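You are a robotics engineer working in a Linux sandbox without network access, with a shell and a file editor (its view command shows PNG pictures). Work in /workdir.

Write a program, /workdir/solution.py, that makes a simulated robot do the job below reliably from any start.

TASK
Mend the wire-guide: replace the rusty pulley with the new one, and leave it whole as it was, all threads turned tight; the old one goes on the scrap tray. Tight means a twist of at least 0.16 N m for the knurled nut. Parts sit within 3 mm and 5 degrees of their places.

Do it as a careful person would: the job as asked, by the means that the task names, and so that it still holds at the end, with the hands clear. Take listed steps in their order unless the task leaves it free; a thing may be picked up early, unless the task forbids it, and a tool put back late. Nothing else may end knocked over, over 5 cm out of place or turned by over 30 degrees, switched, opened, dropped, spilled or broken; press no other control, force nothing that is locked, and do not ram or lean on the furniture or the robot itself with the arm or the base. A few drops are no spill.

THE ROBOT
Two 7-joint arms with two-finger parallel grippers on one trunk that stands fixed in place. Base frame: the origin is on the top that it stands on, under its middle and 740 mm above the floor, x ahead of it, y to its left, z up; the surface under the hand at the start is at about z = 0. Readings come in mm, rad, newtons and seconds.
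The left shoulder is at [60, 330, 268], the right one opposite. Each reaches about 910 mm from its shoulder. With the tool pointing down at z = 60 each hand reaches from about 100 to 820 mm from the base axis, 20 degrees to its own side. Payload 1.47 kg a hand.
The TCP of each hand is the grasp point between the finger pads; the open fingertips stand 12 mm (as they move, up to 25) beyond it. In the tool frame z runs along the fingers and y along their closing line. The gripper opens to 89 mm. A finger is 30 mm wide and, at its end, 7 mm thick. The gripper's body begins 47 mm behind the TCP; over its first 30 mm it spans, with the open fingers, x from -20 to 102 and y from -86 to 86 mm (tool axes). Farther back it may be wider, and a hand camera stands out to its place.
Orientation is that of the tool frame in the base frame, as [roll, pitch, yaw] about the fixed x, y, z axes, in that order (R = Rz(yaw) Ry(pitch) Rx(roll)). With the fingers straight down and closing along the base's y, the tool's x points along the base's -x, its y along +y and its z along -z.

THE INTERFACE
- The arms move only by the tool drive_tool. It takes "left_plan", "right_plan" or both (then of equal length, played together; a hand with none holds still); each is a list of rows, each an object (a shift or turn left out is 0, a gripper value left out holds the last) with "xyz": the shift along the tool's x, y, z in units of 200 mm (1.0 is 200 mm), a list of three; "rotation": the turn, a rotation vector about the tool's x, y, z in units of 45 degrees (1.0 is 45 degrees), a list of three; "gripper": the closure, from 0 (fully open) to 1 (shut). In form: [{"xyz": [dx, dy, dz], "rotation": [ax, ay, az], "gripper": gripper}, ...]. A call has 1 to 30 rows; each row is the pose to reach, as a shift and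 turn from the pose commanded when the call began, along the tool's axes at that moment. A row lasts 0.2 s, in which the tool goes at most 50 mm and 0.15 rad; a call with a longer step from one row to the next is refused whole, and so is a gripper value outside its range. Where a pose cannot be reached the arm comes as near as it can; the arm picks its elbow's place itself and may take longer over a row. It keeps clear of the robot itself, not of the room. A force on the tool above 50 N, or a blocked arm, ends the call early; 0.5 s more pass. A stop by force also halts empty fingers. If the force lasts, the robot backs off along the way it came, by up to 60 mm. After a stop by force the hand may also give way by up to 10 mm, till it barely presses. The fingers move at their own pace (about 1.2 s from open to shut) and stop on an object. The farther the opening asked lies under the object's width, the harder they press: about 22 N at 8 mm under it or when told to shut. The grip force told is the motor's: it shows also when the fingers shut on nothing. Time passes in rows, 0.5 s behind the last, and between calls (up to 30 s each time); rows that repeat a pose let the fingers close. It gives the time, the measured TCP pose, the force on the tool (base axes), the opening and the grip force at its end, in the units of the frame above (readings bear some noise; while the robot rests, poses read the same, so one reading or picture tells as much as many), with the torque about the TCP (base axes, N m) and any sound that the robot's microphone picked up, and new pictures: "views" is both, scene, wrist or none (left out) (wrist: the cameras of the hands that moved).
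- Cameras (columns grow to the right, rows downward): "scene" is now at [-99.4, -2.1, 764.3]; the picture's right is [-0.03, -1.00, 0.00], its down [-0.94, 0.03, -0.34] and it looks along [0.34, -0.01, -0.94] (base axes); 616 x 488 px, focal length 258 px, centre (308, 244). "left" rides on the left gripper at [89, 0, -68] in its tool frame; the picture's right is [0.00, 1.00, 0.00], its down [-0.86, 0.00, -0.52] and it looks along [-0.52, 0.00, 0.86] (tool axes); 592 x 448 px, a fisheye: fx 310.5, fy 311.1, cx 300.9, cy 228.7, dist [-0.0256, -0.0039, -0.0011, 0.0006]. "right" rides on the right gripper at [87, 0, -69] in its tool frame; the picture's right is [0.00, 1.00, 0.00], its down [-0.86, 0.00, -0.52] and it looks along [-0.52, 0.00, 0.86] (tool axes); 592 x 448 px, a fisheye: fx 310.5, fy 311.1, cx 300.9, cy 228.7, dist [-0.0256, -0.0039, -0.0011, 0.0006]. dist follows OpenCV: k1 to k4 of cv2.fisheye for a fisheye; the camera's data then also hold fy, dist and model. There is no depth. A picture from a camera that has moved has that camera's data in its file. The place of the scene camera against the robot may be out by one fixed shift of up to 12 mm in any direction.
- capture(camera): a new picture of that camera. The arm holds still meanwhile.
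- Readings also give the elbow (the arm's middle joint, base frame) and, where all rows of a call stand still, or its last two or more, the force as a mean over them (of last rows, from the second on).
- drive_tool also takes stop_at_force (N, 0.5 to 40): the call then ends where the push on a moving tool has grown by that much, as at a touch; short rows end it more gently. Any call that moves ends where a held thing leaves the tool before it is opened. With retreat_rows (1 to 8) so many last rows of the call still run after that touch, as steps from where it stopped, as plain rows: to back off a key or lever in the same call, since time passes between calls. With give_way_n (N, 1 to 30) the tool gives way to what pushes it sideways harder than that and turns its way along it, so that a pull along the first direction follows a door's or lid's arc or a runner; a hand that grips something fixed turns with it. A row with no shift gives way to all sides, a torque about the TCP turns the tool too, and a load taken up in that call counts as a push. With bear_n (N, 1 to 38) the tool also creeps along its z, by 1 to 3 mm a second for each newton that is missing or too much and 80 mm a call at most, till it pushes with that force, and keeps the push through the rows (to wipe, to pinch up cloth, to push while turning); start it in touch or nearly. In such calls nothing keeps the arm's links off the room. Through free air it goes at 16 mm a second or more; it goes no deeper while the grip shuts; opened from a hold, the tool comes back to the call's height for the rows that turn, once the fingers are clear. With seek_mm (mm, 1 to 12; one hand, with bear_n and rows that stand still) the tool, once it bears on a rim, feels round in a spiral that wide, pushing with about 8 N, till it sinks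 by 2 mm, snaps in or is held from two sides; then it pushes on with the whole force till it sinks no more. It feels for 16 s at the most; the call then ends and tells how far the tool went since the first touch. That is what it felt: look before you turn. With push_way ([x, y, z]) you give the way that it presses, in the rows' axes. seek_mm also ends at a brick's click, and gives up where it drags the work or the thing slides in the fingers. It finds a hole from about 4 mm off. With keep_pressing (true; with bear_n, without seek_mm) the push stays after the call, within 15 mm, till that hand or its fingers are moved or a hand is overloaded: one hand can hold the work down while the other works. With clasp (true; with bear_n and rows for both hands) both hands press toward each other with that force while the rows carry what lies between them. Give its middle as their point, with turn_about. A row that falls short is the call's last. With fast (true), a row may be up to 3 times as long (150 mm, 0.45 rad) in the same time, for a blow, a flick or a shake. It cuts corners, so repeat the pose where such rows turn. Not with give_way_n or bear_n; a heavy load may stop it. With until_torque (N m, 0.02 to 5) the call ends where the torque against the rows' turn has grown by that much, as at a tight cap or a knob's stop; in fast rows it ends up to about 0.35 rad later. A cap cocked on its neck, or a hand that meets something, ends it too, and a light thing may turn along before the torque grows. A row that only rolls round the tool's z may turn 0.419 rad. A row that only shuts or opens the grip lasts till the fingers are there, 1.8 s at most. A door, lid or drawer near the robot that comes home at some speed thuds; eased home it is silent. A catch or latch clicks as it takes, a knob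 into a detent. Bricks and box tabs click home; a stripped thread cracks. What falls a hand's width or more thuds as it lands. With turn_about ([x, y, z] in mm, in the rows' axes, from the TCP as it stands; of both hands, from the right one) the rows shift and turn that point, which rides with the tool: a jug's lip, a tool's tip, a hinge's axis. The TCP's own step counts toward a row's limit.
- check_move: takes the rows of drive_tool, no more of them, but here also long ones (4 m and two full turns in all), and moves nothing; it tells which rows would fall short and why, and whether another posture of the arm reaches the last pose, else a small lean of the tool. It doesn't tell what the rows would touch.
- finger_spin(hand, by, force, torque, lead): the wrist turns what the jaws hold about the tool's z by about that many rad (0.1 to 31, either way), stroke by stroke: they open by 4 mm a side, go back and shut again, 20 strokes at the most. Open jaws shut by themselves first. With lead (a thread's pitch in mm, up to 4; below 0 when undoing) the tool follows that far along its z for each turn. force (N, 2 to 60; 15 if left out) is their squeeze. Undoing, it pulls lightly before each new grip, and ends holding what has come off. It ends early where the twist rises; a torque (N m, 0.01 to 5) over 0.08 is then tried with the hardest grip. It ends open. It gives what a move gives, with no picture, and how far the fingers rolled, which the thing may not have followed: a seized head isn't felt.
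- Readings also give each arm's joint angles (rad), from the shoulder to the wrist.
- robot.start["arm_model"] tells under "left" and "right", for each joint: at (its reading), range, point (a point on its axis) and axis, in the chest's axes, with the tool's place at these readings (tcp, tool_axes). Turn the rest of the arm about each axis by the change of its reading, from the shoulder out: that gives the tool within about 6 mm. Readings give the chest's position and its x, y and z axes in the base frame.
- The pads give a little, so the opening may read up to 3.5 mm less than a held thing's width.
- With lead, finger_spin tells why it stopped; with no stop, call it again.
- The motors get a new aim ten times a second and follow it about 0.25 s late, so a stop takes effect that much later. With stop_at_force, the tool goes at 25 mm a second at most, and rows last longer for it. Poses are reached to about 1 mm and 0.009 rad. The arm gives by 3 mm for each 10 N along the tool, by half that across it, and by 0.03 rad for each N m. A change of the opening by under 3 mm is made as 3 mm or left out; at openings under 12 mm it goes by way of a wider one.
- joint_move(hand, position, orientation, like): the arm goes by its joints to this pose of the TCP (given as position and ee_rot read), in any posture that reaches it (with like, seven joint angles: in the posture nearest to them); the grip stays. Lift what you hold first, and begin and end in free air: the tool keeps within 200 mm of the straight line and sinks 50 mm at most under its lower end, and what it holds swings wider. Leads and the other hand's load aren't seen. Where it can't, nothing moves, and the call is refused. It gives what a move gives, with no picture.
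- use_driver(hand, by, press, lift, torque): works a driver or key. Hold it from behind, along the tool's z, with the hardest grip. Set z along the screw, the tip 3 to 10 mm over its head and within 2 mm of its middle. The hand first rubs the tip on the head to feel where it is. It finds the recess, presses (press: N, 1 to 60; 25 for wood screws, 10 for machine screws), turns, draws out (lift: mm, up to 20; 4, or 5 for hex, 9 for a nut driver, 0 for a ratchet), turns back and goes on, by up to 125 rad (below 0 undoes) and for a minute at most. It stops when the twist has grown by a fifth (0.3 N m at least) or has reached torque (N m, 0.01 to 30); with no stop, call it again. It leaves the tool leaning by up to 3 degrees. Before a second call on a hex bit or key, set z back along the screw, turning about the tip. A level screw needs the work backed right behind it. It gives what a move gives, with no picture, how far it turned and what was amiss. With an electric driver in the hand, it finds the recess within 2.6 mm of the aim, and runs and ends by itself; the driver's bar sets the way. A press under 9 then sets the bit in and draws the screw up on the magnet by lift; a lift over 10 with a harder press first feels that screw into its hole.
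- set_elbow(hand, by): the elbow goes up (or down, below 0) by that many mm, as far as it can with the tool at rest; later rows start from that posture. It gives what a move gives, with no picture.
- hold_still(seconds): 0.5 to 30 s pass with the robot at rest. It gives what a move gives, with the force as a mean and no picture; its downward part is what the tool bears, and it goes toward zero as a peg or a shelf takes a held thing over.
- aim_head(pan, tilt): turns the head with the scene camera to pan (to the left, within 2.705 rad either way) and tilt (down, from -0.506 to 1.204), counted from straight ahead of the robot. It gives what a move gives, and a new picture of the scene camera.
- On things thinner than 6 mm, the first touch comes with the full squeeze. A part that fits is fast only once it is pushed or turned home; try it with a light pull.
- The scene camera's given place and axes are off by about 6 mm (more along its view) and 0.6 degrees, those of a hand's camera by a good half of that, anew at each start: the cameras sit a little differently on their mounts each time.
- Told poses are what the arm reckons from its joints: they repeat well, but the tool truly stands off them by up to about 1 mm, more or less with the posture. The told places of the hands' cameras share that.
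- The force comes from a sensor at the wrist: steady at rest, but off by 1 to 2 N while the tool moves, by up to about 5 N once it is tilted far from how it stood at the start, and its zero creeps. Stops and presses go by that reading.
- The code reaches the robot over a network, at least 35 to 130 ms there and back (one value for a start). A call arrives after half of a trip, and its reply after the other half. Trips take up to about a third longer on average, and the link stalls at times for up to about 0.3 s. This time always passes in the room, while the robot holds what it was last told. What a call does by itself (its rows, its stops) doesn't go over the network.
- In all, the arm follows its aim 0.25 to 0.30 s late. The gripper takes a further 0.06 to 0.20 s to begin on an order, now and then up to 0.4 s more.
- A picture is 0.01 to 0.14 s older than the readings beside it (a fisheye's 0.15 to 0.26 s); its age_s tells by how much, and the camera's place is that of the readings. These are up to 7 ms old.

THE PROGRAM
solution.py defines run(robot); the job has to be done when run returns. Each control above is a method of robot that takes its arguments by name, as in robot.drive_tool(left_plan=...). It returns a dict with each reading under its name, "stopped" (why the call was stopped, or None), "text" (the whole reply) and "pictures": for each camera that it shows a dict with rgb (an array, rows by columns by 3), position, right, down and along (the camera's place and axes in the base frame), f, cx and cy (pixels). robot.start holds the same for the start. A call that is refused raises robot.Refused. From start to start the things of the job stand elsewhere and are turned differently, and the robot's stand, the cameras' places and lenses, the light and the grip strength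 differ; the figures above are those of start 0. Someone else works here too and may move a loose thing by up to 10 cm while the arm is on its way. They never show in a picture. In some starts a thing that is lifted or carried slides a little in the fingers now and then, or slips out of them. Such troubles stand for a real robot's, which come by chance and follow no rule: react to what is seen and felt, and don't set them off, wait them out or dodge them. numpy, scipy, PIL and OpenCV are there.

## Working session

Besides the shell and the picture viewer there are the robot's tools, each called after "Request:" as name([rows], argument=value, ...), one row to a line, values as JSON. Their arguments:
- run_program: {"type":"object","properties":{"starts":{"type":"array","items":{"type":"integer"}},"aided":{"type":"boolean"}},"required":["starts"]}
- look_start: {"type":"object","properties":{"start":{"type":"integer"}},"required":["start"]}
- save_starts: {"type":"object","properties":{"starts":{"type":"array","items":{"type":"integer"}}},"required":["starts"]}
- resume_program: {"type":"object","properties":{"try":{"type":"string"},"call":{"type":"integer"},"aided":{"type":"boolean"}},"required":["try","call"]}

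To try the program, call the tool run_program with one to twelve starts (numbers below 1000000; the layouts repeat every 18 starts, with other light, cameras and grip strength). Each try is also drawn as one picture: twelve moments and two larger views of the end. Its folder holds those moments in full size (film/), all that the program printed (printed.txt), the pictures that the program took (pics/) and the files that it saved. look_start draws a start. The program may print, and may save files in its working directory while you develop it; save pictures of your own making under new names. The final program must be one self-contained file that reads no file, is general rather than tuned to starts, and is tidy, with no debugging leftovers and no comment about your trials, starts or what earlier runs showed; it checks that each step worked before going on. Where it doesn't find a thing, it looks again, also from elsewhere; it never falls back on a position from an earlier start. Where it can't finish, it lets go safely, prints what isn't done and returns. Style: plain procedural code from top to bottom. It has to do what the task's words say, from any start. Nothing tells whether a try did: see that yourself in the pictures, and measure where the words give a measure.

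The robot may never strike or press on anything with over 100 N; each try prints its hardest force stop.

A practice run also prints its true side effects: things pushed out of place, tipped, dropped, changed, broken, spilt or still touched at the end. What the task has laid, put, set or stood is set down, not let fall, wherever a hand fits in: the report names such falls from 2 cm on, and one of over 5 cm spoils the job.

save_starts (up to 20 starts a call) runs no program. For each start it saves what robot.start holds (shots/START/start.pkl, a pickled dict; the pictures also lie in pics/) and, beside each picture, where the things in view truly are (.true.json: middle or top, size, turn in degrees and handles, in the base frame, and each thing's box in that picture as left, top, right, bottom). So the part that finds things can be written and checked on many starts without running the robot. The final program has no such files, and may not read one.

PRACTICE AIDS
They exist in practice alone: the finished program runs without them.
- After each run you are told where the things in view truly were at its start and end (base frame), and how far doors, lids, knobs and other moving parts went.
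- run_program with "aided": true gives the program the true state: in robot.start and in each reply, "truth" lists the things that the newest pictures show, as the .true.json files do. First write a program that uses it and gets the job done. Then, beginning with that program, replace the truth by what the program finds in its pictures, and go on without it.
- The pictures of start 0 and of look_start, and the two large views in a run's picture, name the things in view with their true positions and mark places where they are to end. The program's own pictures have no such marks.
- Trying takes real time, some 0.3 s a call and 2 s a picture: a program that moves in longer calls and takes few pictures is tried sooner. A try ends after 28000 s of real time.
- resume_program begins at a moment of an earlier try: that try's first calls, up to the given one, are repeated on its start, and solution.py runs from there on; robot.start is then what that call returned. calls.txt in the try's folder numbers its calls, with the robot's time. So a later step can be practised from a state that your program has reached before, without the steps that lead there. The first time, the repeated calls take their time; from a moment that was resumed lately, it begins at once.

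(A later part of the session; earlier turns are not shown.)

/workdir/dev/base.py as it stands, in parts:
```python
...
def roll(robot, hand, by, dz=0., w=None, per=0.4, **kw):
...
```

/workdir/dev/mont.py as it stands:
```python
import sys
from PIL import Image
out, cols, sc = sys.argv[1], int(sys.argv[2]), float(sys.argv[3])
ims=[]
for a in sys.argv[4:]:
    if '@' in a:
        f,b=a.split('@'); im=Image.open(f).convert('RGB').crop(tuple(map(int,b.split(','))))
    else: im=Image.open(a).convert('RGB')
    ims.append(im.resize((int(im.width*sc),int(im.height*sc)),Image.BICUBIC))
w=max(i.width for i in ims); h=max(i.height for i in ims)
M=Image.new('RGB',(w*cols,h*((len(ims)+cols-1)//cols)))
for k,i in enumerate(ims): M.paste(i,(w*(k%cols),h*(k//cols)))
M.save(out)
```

```bash
cd /workdir
R=runs/011_start12/pics; ls $R | tr '\n' ' '; python3 dev/mont.py pics/a.png 4 0.8 $(ls $R/*.png | sed -n '4,10p') $(ls runs/011_start1/pics/*.png | sed -n '10p') $(ls runs/011_start15/pics/*.png | sed -n '7p;10p') $(ls runs/011_start9/pics/*.png | sed -n '7p;10p')
```

```text
000_left.json 000_left.png 000_right.json 000_right.png 000_scene.json 000_scene.png 006_scene.json 006_scene.png 007_left.json 007_left.png 009_left.json 009_left.png 011_left.json 011_left.png 014_right.json 014_right.png 016_right.json 016_right.png 018_right.json 018_right.png 
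```

View /workdir/pics/a.png

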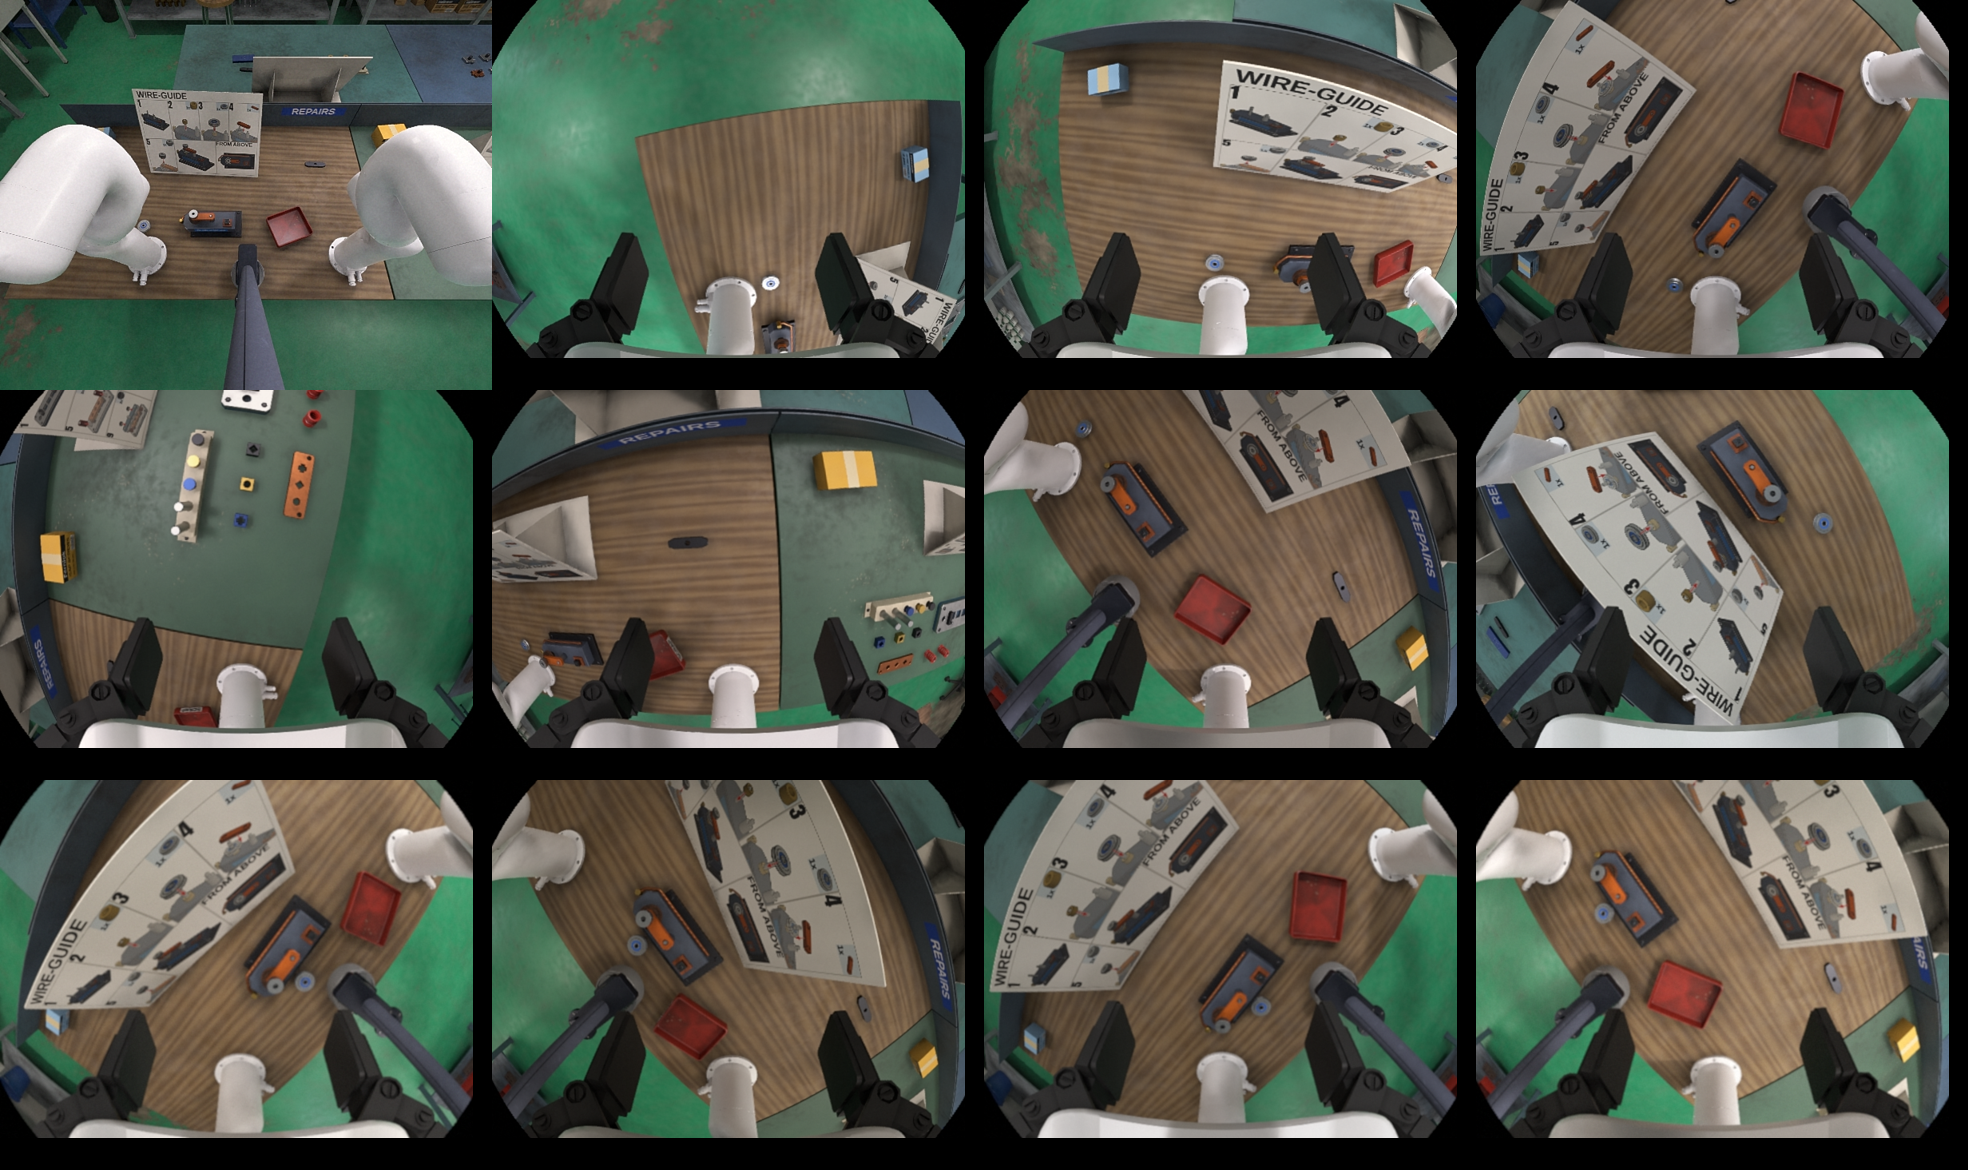

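```bash
cd /workdir; cat > dev/vis.py <<'EOF'
import numpy as np, cv2, json, glob
from PIL import Image
def load(f):
    d = json.load(open(f[:-4] + '.json'))
    d = {k: (np.array(v) if isinstance(v, list) else v) for k, v in d.items()}
    d['rgb'] = np.array(Image.open(f).convert('RGB')); return d
def project(pic, pts):
    c = (np.asarray(pts, float) - pic['position']) @ np.array([pic['right'], pic['down'], pic['along']]).T
    r = np.maximum(np.hypot(c[..., 0], c[..., 1]), 1e-9)
    t = np.arctan2(r, c[..., 2])
    if 'dist' in pic:
        k = pic['dist']; t2 = t * t
        s = t * (1 + t2 * (k[0] + t2 * (k[1] + t2 * (k[2] + t2 * k[3])))) / r
    else:
        s = np.tan(np.minimum(t, 1.5)) / r
    return np.stack([pic['cx'] + pic['f'] * s * c[..., 0], pic['cy'] + pic.get('fy', pic['f']) * s * c[..., 1]], -1)
def rect(pic, x0, x1, y0, y1, z, ppm):
    X, Y = np.meshgrid(np.arange(x0, x1, 1 / ppm), np.arange(y0, y1, 1 / ppm))
    uv = project(pic, np.stack([X, Y, np.full_like(X, z)], -1)).astype(np.float32)
    return cv2.remap(pic['rgb'], uv[..., 0], uv[..., 1], cv2.INTER_CUBIC)
def grid(im, x0, y0, ppm, step):
    im = im.copy()
    for x in np.arange(np.ceil(x0 / step) * step, x0 + im.shape[1] / ppm, step):
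        for y in np.arange(np.ceil(y0 / step) * step, y0 + im.shape[0] / ppm, step):
            cv2.circle(im, (int(round((x - x0) * ppm)), int(round((y - y0) * ppm))), 1, (0, 255, 0), -1)
    return im
def truth(s):
    T = {}
    for t in json.load(open(f'/workdir/shots/{s % 18}/pics/000_scene.true.json'))['things']: T.setdefault(t['name'], t)
    return T
EOF
python3 - <<'EOF'
import sys; sys.path.insert(0,'dev')
from vis import *
a=load('runs/003_start0/pics/004_right.png')
row=[grid(rect(a,110,230,-100,160,z,2.4),110,-100,2.4,10) for z in (6,46,82)]
b=load('runs/007_start0/pics/118_right.png')
row.append(grid(rect(b,249,289,-62,42,10,6),249,-62,6,5))
c=load('runs/007_start0/pics/102_right.png'); d=load('runs/007_start0/pics/127_right.png')
fs=sorted(glob.glob('runs/011_start6/pics/*right.png')); e=load(fs[-2]); fs=sorted(glob.glob('runs/011_start15/pics/*right.png')); f=load(fs[-1])
row.append(np.vstack([grid(rect(c,244,296,94,146,19,6),244,94,6,5),grid(rect(d,144,196,44,96,130,6),144,44,6,5)]))
row.append(np.vstack([grid(rect(e,198,250,91,143,14,6),198,91,6,5),grid(rect(f,66,118,23,75,14,6),66,23,6,5)]))
Image.fromarray(np.hstack([r[:624] for r in row])).save('pics/a.png')
EOF
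```

```text
(no output)
```

View /workdir/pics/a.png

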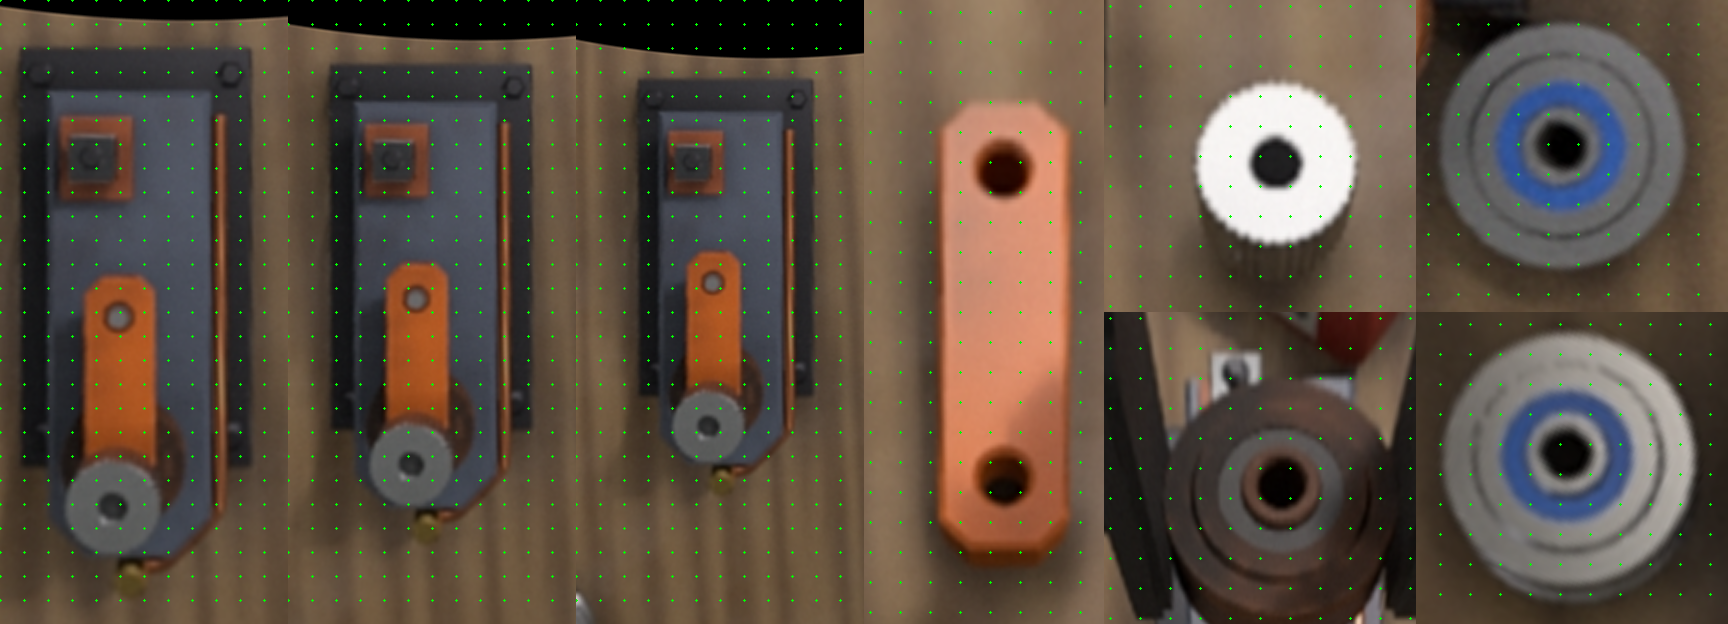

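```bash
cd /workdir
python3 - <<'EOF'
import sys; sys.path.insert(0,'dev')
from vis import *
np.set_printoptions(precision=2,suppress=True,linewidth=200)
A={}
for s in [0,1,2,3,4,6,9,12,14,15,16,17]:
    T=truth(s); fs=sorted(glob.glob(f'runs/011_start{s}/pics/*.png'))
    for f in (fs[3],fs[6],fs[9]):
        p=load(f); L=np.log(cv2.GaussianBlur(p['rgb'].astype(np.float32),(0,0),0.8)+6)
        C=np.dstack([L[...,0]-L[...,1],L[...,2]-L[...,1],L[...,1]])
        m=np.array([.22,-.3])
        for r in (.2,.15,.12,.12):
            k=np.linalg.norm(C[...,:2]-m,axis=2)<r; m=np.median(C[k][:,:2],0)
        w=np.r_[m,np.median(C[k][:,2])]
        def at(P):
            uv=project(p,np.array(P,float)).round().astype(int).reshape(-1,2)
            uv=uv[(uv[:,0]>0)&(uv[:,0]<590)&(uv[:,1]>0)&(uv[:,1]<440)]
            return np.median(C[uv[:,1],uv[:,0]],0)-w if len(uv) else np.full(3,np.nan)
        ring=lambda c,r,z:[[c[0]+r*np.cos(t),c[1]+r*np.sin(t),z] for t in np.arange(12)*.52]
        cam='scene' if 'scene' in f else 'hand'
        for n,v in dict(wood=w,woodsd=C[k].std(0),bridge=at(ring(T['pulley bridge']['centre'],3,82)),tray=at(ring(T['scrap tray']['centre'],25,10)),paper=at(ring(T['leaflet']['centre'],50,160)),nut=at(ring(T['knurled nut']['centre'],9,101)),blue=at(ring(T['new pulley']['centre'],8.5,14)),steel=at(ring(T['new pulley']['centre'],15,14))).items(): A.setdefault((cam,n),[]).append(v)
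for k,v in sorted(A.items()): print(k,*np.nanpercentile(v,[5,50,95],axis=0).T)
EOF
```

```text
('hand', 'blue') [-0.4  -0.3  -0.24] [0.35 0.46 0.59] [-0.08  0.08  0.18]
('hand', 'bridge') [0.45 0.47 0.5 ] [-0.57 -0.51 -0.41] [-0.22 -0.07  0.01]
('hand', 'nut') [-0.21 -0.2  -0.17] [0.21 0.24 0.25] [-0.06  0.14  0.32]
('hand', 'paper') [-0.17 -0.16 -0.15] [0.17 0.18 0.2 ] [0.26 0.44 0.56]
('hand', 'steel') [-0.22 -0.2  -0.18] [0.21 0.26 0.29] [-0.07  0.08  0.26]
('hand', 'tray') [0.22 0.53 0.69] [0.11 0.16 0.2 ] [-0.59 -0.28  0.24]
('hand', 'wood') [0.16 0.2  0.23] [-0.28 -0.23 -0.19] [4.37 4.52 4.72]
('hand', 'woodsd') [0.02 0.02 0.02] [0.03 0.03 0.03] [0.17 0.2  0.23]
('scene', 'blue') [-0.24 -0.2  -0.17] [0.24 0.29 0.37] [0.15 0.34 0.63]
('scene', 'bridge') [0.22 0.34 0.42] [-0.29 -0.14  0.01] [-0.63 -0.03  0.13]
('scene', 'nut') [-0.14 -0.07  0.16] [0.03 0.18 0.22] [-0.4   0.08  0.37]
('scene', 'paper') [-0.15 -0.15 -0.14] [0.16 0.17 0.18] [0.08 0.35 0.49]
('scene', 'steel') [-0.19 -0.16 -0.15] [0.19 0.22 0.27] [-0.15  0.2   0.55]
('scene', 'tray') [-0.03  0.24  0.48] [0.16 0.2  0.23] [-0.36  0.13  0.51]
('scene', 'wood') [0.16 0.17 0.21] [-0.25 -0.21 -0.16] [4.42 4.52 4.56]
('scene', 'woodsd') [0.02 0.02 0.02] [0.03 0.03 0.03] [0.2  0.23 0.28]
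```

```bash
cd /workdir; cat > dev/p0_head.py <<'EOF'
"""Mend the wire-guide: swap its rusty pulley for the new one and tighten the nut again.

Lengths are in mm, angles in rad, places in the base frame. A hand pose is the array
(x, y, z, yaw, lean): yaw is the direction of the hand's camera side, and lean tips the
hand about its closing line (above 0 the camera side rises).
"""
import cv2
import numpy as np
from scipy.optimize import least_squares
from scipy.spatial.transform import Rotation

# The robot.
SIDE = {'left': -1, 'right': 1}
FOOT = {'left': np.array([60., 330.]), 'right': np.array([60., -330.])}
FULL_OPENING = 88.8
HIGH = 390.

# The parts: width between the jaws, height, height of their seat on the axle, key colour.
PARTS = {
    'nut': dict(width=27.6, height=19., seat=82., colour='steel'),
    'bridge': dict(width=22., height=10., seat=72., colour='orange'),
    'rusty pulley': dict(width=42., height=14., seat=58., colour='rust'),
    'new pulley': dict(width=42., height=14., seat=58., colour='blue'),
}
AXLE_TOP = 94.5
HOLE_OFFSET = 26.
PITCH = 1.25
TRAY = (55., 65., 28.)
LEAFLET = dict(half_width=210., depth=193., height=265., run=140.)

# The map of the bench.
MAP_ORIGIN = np.array([-250., -900.])
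MAP_CELL = 3.
MAP_SHAPE = (600, 350)

state = {}


class Trouble(Exception):
    """A step did not work."""


EOF
cat > dev/p1_vision.py <<'EOF'
# ---------------------------------------------------------------- geometry and pictures

def wrap(angle):
    return (angle + np.pi) % (2 * np.pi) - np.pi


def heading(angle):
    return np.array([np.cos(angle), np.sin(angle)])


def turned(points, angle):
    c, s = heading(angle)
    return np.asarray(points, float) @ np.array([[c, s], [-s, c]])


def at_height(points, z):
    points = np.asarray(points, float)
    return np.concatenate([points, np.full(points.shape[:-1] + (1,), float(z))], -1)


def square_grid(centre, count, cell):
    steps = np.arange(-count, count + 1) * cell
    return np.dstack(np.meshgrid(steps, steps)) + np.asarray(centre)[:2]


def map_points():
    rows, columns = np.indices(MAP_SHAPE)
    return np.dstack([columns, rows]) * MAP_CELL + MAP_ORIGIN


def project(view, points):
    """Pixels of base-frame points in a fisheye picture."""
    local = (points - view['position']) @ view['axes']
    off_axis = np.maximum(np.hypot(local[..., 0], local[..., 1]), 1e-9)
    angle = np.minimum(np.arctan2(off_axis, local[..., 2]), 1.5)
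    bent = angle * np.polyval(np.r_[view['dist'][::-1], 1.], angle ** 2)
    return view['centre'] + view['focal'] * local[..., :2] * (bent / off_axis)[..., None]


def sample(view, layer, points):
    """The values of a picture-sized layer at a grid of base-frame points."""
    pixels = project(view, points).astype(np.float32)
    return cv2.remap(layer, pixels, None, cv2.INTER_LINEAR)


def remounted(view, mount):
    """The view with its camera shifted and turned by the error of its mount."""
    return dict(view, position=view['position'] + view['axes'] @ mount[:3],
                axes=view['axes'] @ Rotation.from_rotvec(mount[3:]).as_matrix())


def colour_masks(rgb):
    """Sort pixels by colour, measured against the wood so that a colour cast cancels."""
    logs = np.log(cv2.GaussianBlur(rgb.astype(np.float32), (0, 0), 0.9) + 6)
    red, blue, light = logs[..., 0] - logs[..., 1], logs[..., 2] - logs[..., 1], logs[..., 1]
    wood = (0.2, -0.23, 4.5)
    for reach in (0.15, 0.12, 0.1):
        near = np.hypot(red - wood[0], blue - wood[1]) < reach
        if near.mean() > 0.06:
            wood = [np.median(layer[near]) for layer in (red, blue, light)]
    red, blue, light = red - wood[0], blue - wood[1], light - wood[2]
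    masks = dict(
        wood=(np.hypot(red, 0.75 * blue) < 0.1) & (light > -1.),
        green=(red < -0.3) & (blue < 0.35),
        paper=(np.hypot(red + 0.17, blue - 0.2) < 0.1) & (light > -0.05),
        steel=(np.hypot(red + 0.2, blue - 0.24) < 0.14) & (light > -0.7),
        blue=(blue - red > 0.6) & (blue > 0.33),
        orange=(red > 0.15) & (blue < 0.14 - 0.3 * red),
        red=(red > 0.12) & (blue > 0.14 - 0.3 * red),
        rust=(red > -0.08) & (red < 0.5) & (red + blue > 0.08) & (blue > -0.2))
    return {name: mask.astype(np.float32) for name, mask in masks.items()}


def make_view(picture):
    return dict(colour_masks(picture['rgb']),
                image=np.sqrt(picture['rgb'].astype(np.float32) + 10),
                position=np.array(picture['position'], float),
                axes=np.array([picture['right'], picture['down'], picture['along']]).T,
                centre=np.array([picture['cx'], picture['cy']]),
                focal=np.array([picture['f'], picture['fy']]),
                dist=np.array(picture['dist']))


# ---------------------------------------------------------------- finding things

def circle(radius, x=0.):
    """Rows of (x, y, direction of the normal) round a circle."""
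    angles = np.linspace(0, 2 * np.pi, int(40 + 8 * radius), endpoint=False)
    return np.c_[x + radius * np.cos(angles), radius * np.sin(angles), angles]


def polygon(corners):
    """Rows of (x, y, direction of the normal) round a polygon."""
    corners, rows = np.array(corners, float), []
    for start, end in zip(corners, np.roll(corners, -1, 0)):
        points = np.linspace(start, end, int(1.5 * np.linalg.norm(end - start)), endpoint=False)
        rows.append(at_height(points, np.arctan2(end[0] - start[0], start[1] - end[1])))
    return np.vstack(rows)


def rectangle(a, b):
    return polygon([(a, b), (-a, b), (-a, -b), (a, -b)])


def top_face(part):
    """The edges on a part's top face, and points on it that have its key colour."""
    if part == 'nut':
        return np.vstack([circle(13.5), circle(4.3)]), circle(8.8)
    if part == 'bridge':
        rim = polygon([(38, 6), (33, 11), (-33, 11), (-38, 6),
                       (-38, -6), (-33, -11), (33, -11), (38, -6)])
        holes = [circle(4.8, HOLE_OFFSET), circle(4.8, -HOLE_OFFSET)]
        return np.vstack([rim] + holes), rectangle(18, 7)
    rings = np.vstack([circle(20.6), circle(10.9), circle(6.7), circle(4.3)])
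    return rings, circle(8.8 if part == 'new pulley' else 17.5)


def correlate(layer, points, weights, radius, cell):
    """The weighted mean of a layer over a pattern of points, for every place of the pattern."""
    kernel = np.zeros((2 * radius + 1, 2 * radius + 1), np.float32)
    column, row = np.round(points / cell).astype(int).T + radius
    np.add.at(kernel, (row, column), weights / len(points))
    return cv2.matchTemplate(layer, kernel, cv2.TM_CCORR)


def edge_field(view, points, cell):
    """Edge directions (cosine and sine of twice the angle) in a plane, whatever their contrast."""
    middle = points[points.shape[0] // 2, points.shape[1] // 2]
    pixel = max(np.linalg.norm(middle - view['position']) / view['focal'][0] / cell, 1.)
    image = cv2.GaussianBlur(sample(view, view['image'], points), (0, 0), 0.7 * pixel)
    dy, dx = np.gradient(image, axis=(0, 1))
    power = (dx * dx + dy * dy).sum(-1)
    size = 2 * int(round(1.5 * pixel)) + 1
    scale = cv2.dilate(power, np.ones((size, size), np.uint8)) + np.float32(0.03 / pixel ** 2)
    scale = np.sqrt(scale * power) + np.float32(1e-9)
    return (dx * dx - dy * dy).sum(-1) / scale, (2 * dx * dy).sum(-1) / scale


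def best_of(scores, yaws, centre, cell):
    """The highest of a stack of score maps, and its (x, y, yaw)."""
    scores = np.array(scores)
    turn, row, column = np.unravel_index(scores.argmax(), scores.shape)
    place = np.asarray(centre)[:2] + (np.array([column, row]) - scores.shape[1] // 2) * cell
    return float(scores.max()), np.r_[place, yaws[turn]]


def match_part(view, part, centre, top, reach, cell, yaws):
    edges, paint = top_face(part)
    radius = int(np.hypot(*edges[:, :2].T).max() / cell) + 2
    points = at_height(square_grid(centre, int(reach / cell) + radius, cell), top)
    cosine, sine = edge_field(view, points, cell)
    colour = sample(view, view[PARTS[part]['colour']] * beside_leaflet(view), points)
    scores = []
    for yaw in yaws:
        pattern, normals = turned(edges[:, :2], yaw), 2 * (edges[:, 2] + yaw)
        shape = (correlate(cosine, pattern, np.cos(normals), radius, cell)
                 + correlate(sine, pattern, np.sin(normals), radius, cell))
        share = correlate(colour, turned(paint[:, :2], yaw), 1., radius, cell)
        scores.append(shape * np.minimum(2 * share, 1))
    return best_of(scores, yaws, centre, cell)


def find_part(view, part, centre, top, reach, yaw=None):
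    """Score (0 to 1) and (x, y, yaw) of the best match of a part whose top is at that height."""
    rough, fine = [0.], np.zeros(1)
    if part == 'bridge':
        rough = np.arange(0, np.pi, 0.06) if yaw is None else yaw + np.arange(-4, 5) * 0.05
        fine = np.arange(-10, 11) * 0.005
    _, pose = match_part(view, part, centre, top, reach, 1., rough)
    return match_part(view, part, pose, top, 2., 0.15, pose[2] + fine)


def find_tray(views, centre, reach):
    """Score and (x, y, yaw) of the red rectangle that has bare bench round it."""
    cell, (a, b, height) = 3., TRAY
    radius = int(np.hypot(a + 8, b + 8) / cell) + 2
    points = at_height(square_grid(centre, int(reach / cell) + radius, cell), height)
    red = sum(sample(view, view['red'] * beside_leaflet(view), points) for view in views)
    bare = sum(sample(view, view['wood'] + view['green'], points) for view in views)
    vote = (red - bare) / np.maximum(red + bare, 1)
    inside = np.vstack([rectangle(a - inset, b - inset) for inset in (3, 7, 30)])[:, :2]
    outside = np.vstack([rectangle(a + gap, b + gap) for gap in (4, 8)])[:, :2]
    yaws = np.arange(0, np.pi, 0.06)
    scores = [0.65 * correlate(vote, turned(inside, yaw), 1., radius, cell)
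              - 0.35 * correlate(vote, turned(outside, yaw), 1., radius, cell) for yaw in yaws]
    return best_of(scores, yaws, centre, cell)


def find_guide(views):
    """Score and (x, y, yaw) of the axle; the yaw points from it along the bridge."""
    nut, bridge = PARTS['nut'], PARTS['bridge']
    grid = map_points()
    top = bridge['seat'] + bridge['height']
    votes = sum(sample(view, view['orange'] * beside_leaflet(view), at_height(grid, top))
                for view in views)
    votes = cv2.GaussianBlur(votes, (0, 0), 9 / MAP_CELL)
    best = (0., None)
    for _ in range(3):
        peak = grid[np.unravel_index(votes.argmax(), MAP_SHAPE)]
        votes[np.linalg.norm(grid - peak, axis=-1) < 50] = 0
        for view in sorted(views, key=lambda v: np.linalg.norm(v['position'][:2] - peak))[:3]:
            bar_score, bar = find_part(view, 'bridge', peak, top, 30)
            for yaw in (bar[2], bar[2] + np.pi):
                axle = bar[:2] - HOLE_OFFSET * heading(yaw)
                score, pose = find_part(view, 'nut', axle, top + nut['height'], 4)
                if min(score, bar_score) > best[0]:
                    best = (min(score, bar_score), np.r_[pose[:2], wrap(yaw)])
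    return best


def sheet_points(pose, across, up):
    """Points on the leaflet's sheet; its pose is its foot line's middle and the way it leans."""
    across, up = np.broadcast_arrays(across, up)
    flat = turned(np.stack([up * LEAFLET['run'], across * LEAFLET['half_width']], -1), pose[2])
    return np.concatenate([flat + pose[:2], (up * LEAFLET['height'])[..., None]], -1)


def find_leaflet(views):
    """Score and pose of the leaning sheet: paper inside its outline in all views, none outside."""
    def papery(points):
        paper = sum(sample(view, view['paper'], points) for view in views)
        bare = sum(sample(view, view['wood'] + view['green'], points) for view in views)
        return (paper - 2 * bare) / (paper + 2 * bare + 0.5)

    def best_sheet(centre, reach, cell, yaws):
        radius = int(290 / cell)
        grid = square_grid(centre, int(reach / cell) + radius, cell)
        across = np.r_[np.linspace(-0.95, 0.95, 20), -1.05, 1.05]
        scores = 0
        for up, inner, outer in ((-0.04, -0.8, 0), (0.04, 1, -3), (0.35, 1, -3), (0.65, 1, -3),
                                 (0.96, 1, -3), (1.05, -0.8, 0)):
            layer = papery(at_height(grid, up * LEAFLET['height']))
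            weights = np.r_[np.full(20, inner), outer, outer]
            lines = [sheet_points(np.array([0, 0, yaw]), across, up)[:, :2] for yaw in yaws]
            scores = scores + np.array([correlate(layer, line, weights, radius, cell)
                                        for line in lines]) / 6
        return best_of(scores, yaws, centre, cell)

    _, pose = best_sheet((300, 0), 500, 10., np.arange(0, 2 * np.pi, 0.07))
    return best_sheet(pose, 20, 3., pose[2] + np.arange(-5, 6) * 0.015)


def beside_leaflet(view):
    """A mask without the leaflet, whose drawings look like the parts."""
    mask = np.ones_like(view['wood'])
    if state.get('leaflet') is not None:
        across, up = (rectangle(10, 10)[:, :2] / 10).T
        outline = project(view, sheet_points(state['leaflet'], across, 0.52 + 0.48 * up))
        cv2.fillPoly(mask, [outline.round().astype(np.int32)], 0)
    return mask


EOF
cat > dev/t_survey.py <<'EOF'
import sys,time; sys.path.insert(0,'dev')
from vis import load, truth, glob, Image
exec(open('dev/p0_head.py').read()+open('dev/p1_vision.py').read())
np.set_printoptions(precision=1,suppress=True,linewidth=200)
ims=[]
for s in [0,1,2,3,4,6,9,12,14,15,16,17]:
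    T=truth(s); fs=sorted(glob.glob(f'runs/011_start{s}/pics/*.png'))[4:10]
    state.clear(); t0=time.time()
    V=[make_view(load(f)) for f in fs]
    sc,p=find_leaflet(V); state['leaflet']=p
    ty=np.radians(T['leaflet']['yaw']+90); tp=np.array(T['leaflet']['centre'][:2])-96.5*heading(ty)
    o=f"{s} leaf {sc:.2f} {turned(p[:2]-tp,-ty)} {np.degrees(wrap(p[2]-ty)):.1f}"
    sc,p=find_guide(V); o+=f" | guide {sc:.2f} {p[:2]-T['knurled nut']['centre'][:2]} {np.degrees(p[2]):.1f}"
    sc,p=find_tray(V,(250,0),650); o+=f" | tray {sc:.2f} {p[:2]-T['scrap tray']['centre'][:2]} {(np.degrees(p[2])-T['scrap tray']['yaw']+90)%180-90:.0f} | new"
    for v in V:
        sc,p=find_part(v,'new pulley',v['position'][:2]*[.5,.8],14,400); o+=f" {sc:.2f}/{np.linalg.norm(p[:2]-T['new pulley']['centre'][:2]):.0f}"
    print(o,f'{time.time()-t0:.0f}s')
    if s in (1,3,12,17):
        for k in (1,4,5):
            im=load(fs[k])['rgb'].copy(); m=beside_leaflet(V[k]); im[cv2.Canny((m*255).astype(np.uint8),50,100)>0]=(255,0,255); im[V[k]['wood']>0]//=2; ims.append(cv2.resize(im,None,fx=.6,fy=.6,interpolation=cv2.INTER_AREA))
Image.fromarray(np.hstack([np.vstack(ims[i*3:i*3+3]) for i in range(4)])).save('pics/a.png')
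EOF
python3 dev/t_survey.py
```

```text
0 leaf 0.62 [ 3.  -3.5] 0.3 | guide 0.56 [ 1.1 -6.7] -91.5 | tray 0.73 [ 2. -3.] 3 | new 0.01/390 0.51/7 0.57/7 0.37/1048 0.22/200 0.64/6 7s
1 leaf 0.65 [-3.7 -0.8] 0.6 | guide 0.62 [-0.2 -1.9] 94.3 | tray 0.72 [ 4. -4.] 2 | new 0.44/1008 0.17/164 0.72/2 0.16/571 0.73/8 0.65/7 7s
2 leaf 0.57 [ 6.7 11.1] -2.9 | guide 0.47 [ 2.4 -2.6] -94.1 | tray 0.74 [-2.  2.] 3 | new 0.34/8 0.65/6 0.58/7 0.35/1079 0.24/764 0.63/3 6s
3 leaf 0.50 [ 7.4 -0.9] 2.3 | guide 0.53 [5.5 1.3] -90.3 | tray 0.82 [3. 1.] -0 | new 0.00/399 0.47/4 0.65/4 0.38/863 0.20/127 0.67/7 7s
4 leaf 0.56 [ 5.8 -7.3] 0.1 | guide 0.51 [-0.3 -4.1] -82.9 | tray 0.68 [3. 1.] -1 | new -0.00/426 0.56/4 0.53/4 0.31/1139 0.06/968 0.61/9 6s
6 leaf 0.62 [-2.7 -9.4] 0.7 | guide 0.53 [-1.2 -2.1] -92.3 | tray 0.79 [2. 0.] 1 | new 0.00/565 0.20/502 0.71/2 0.35/939 0.26/12 0.73/2 6s
9 leaf 0.58 [2.4 0.1] 0.4 | guide 0.54 [-1.3 -4.3] -89.8 | tray 0.76 [3. 0.] -1 | new 0.00/440 0.24/98 0.68/7 0.38/845 0.21/692 0.67/4 6s
12 leaf 0.64 [-4.8  3.7] -0.0 | guide 0.53 [-0.5 -6.9] -89.5 | tray 0.71 [-1.  4.] -0 | new 0.67/7 0.65/8 0.47/8 0.36/1074 0.22/897 0.49/12 6s
14 leaf 0.59 [4.7 7.6] -0.3 | guide 0.47 [ 3.  -1.9] -93.2 | tray 0.66 [ 2. -4.] 3 | new -0.00/437 0.13/542 0.65/4 0.18/328 0.07/261 0.69/6 6s
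15 leaf 0.57 [ 7.3 44.1] -3.5 | guide 0.54 [-0.3  0.7] -89.8 | tray 0.77 [-2.  0.] 0 | new 0.00/452 0.21/622 0.71/1 0.36/871 0.24/54 0.71/5 6s
16 leaf 0.64 [ 0.4 -1.6] 1.4 | guide 0.54 [1.7 1.5] -90.9 | tray 0.73 [0. 0.] 0 | new -0.00/333 0.33/10 0.46/3 0.32/1049 0.20/213 0.60/4 7s
17 leaf 0.61 [4.2 7.1] -0.4 | guide 0.58 [4.1 4.5] -91.5 | tray 0.64 [9. 4.] 2 | new -0.00/425 0.52/1 0.58/2 0.32/1130 0.12/213 0.61/4 7s
```

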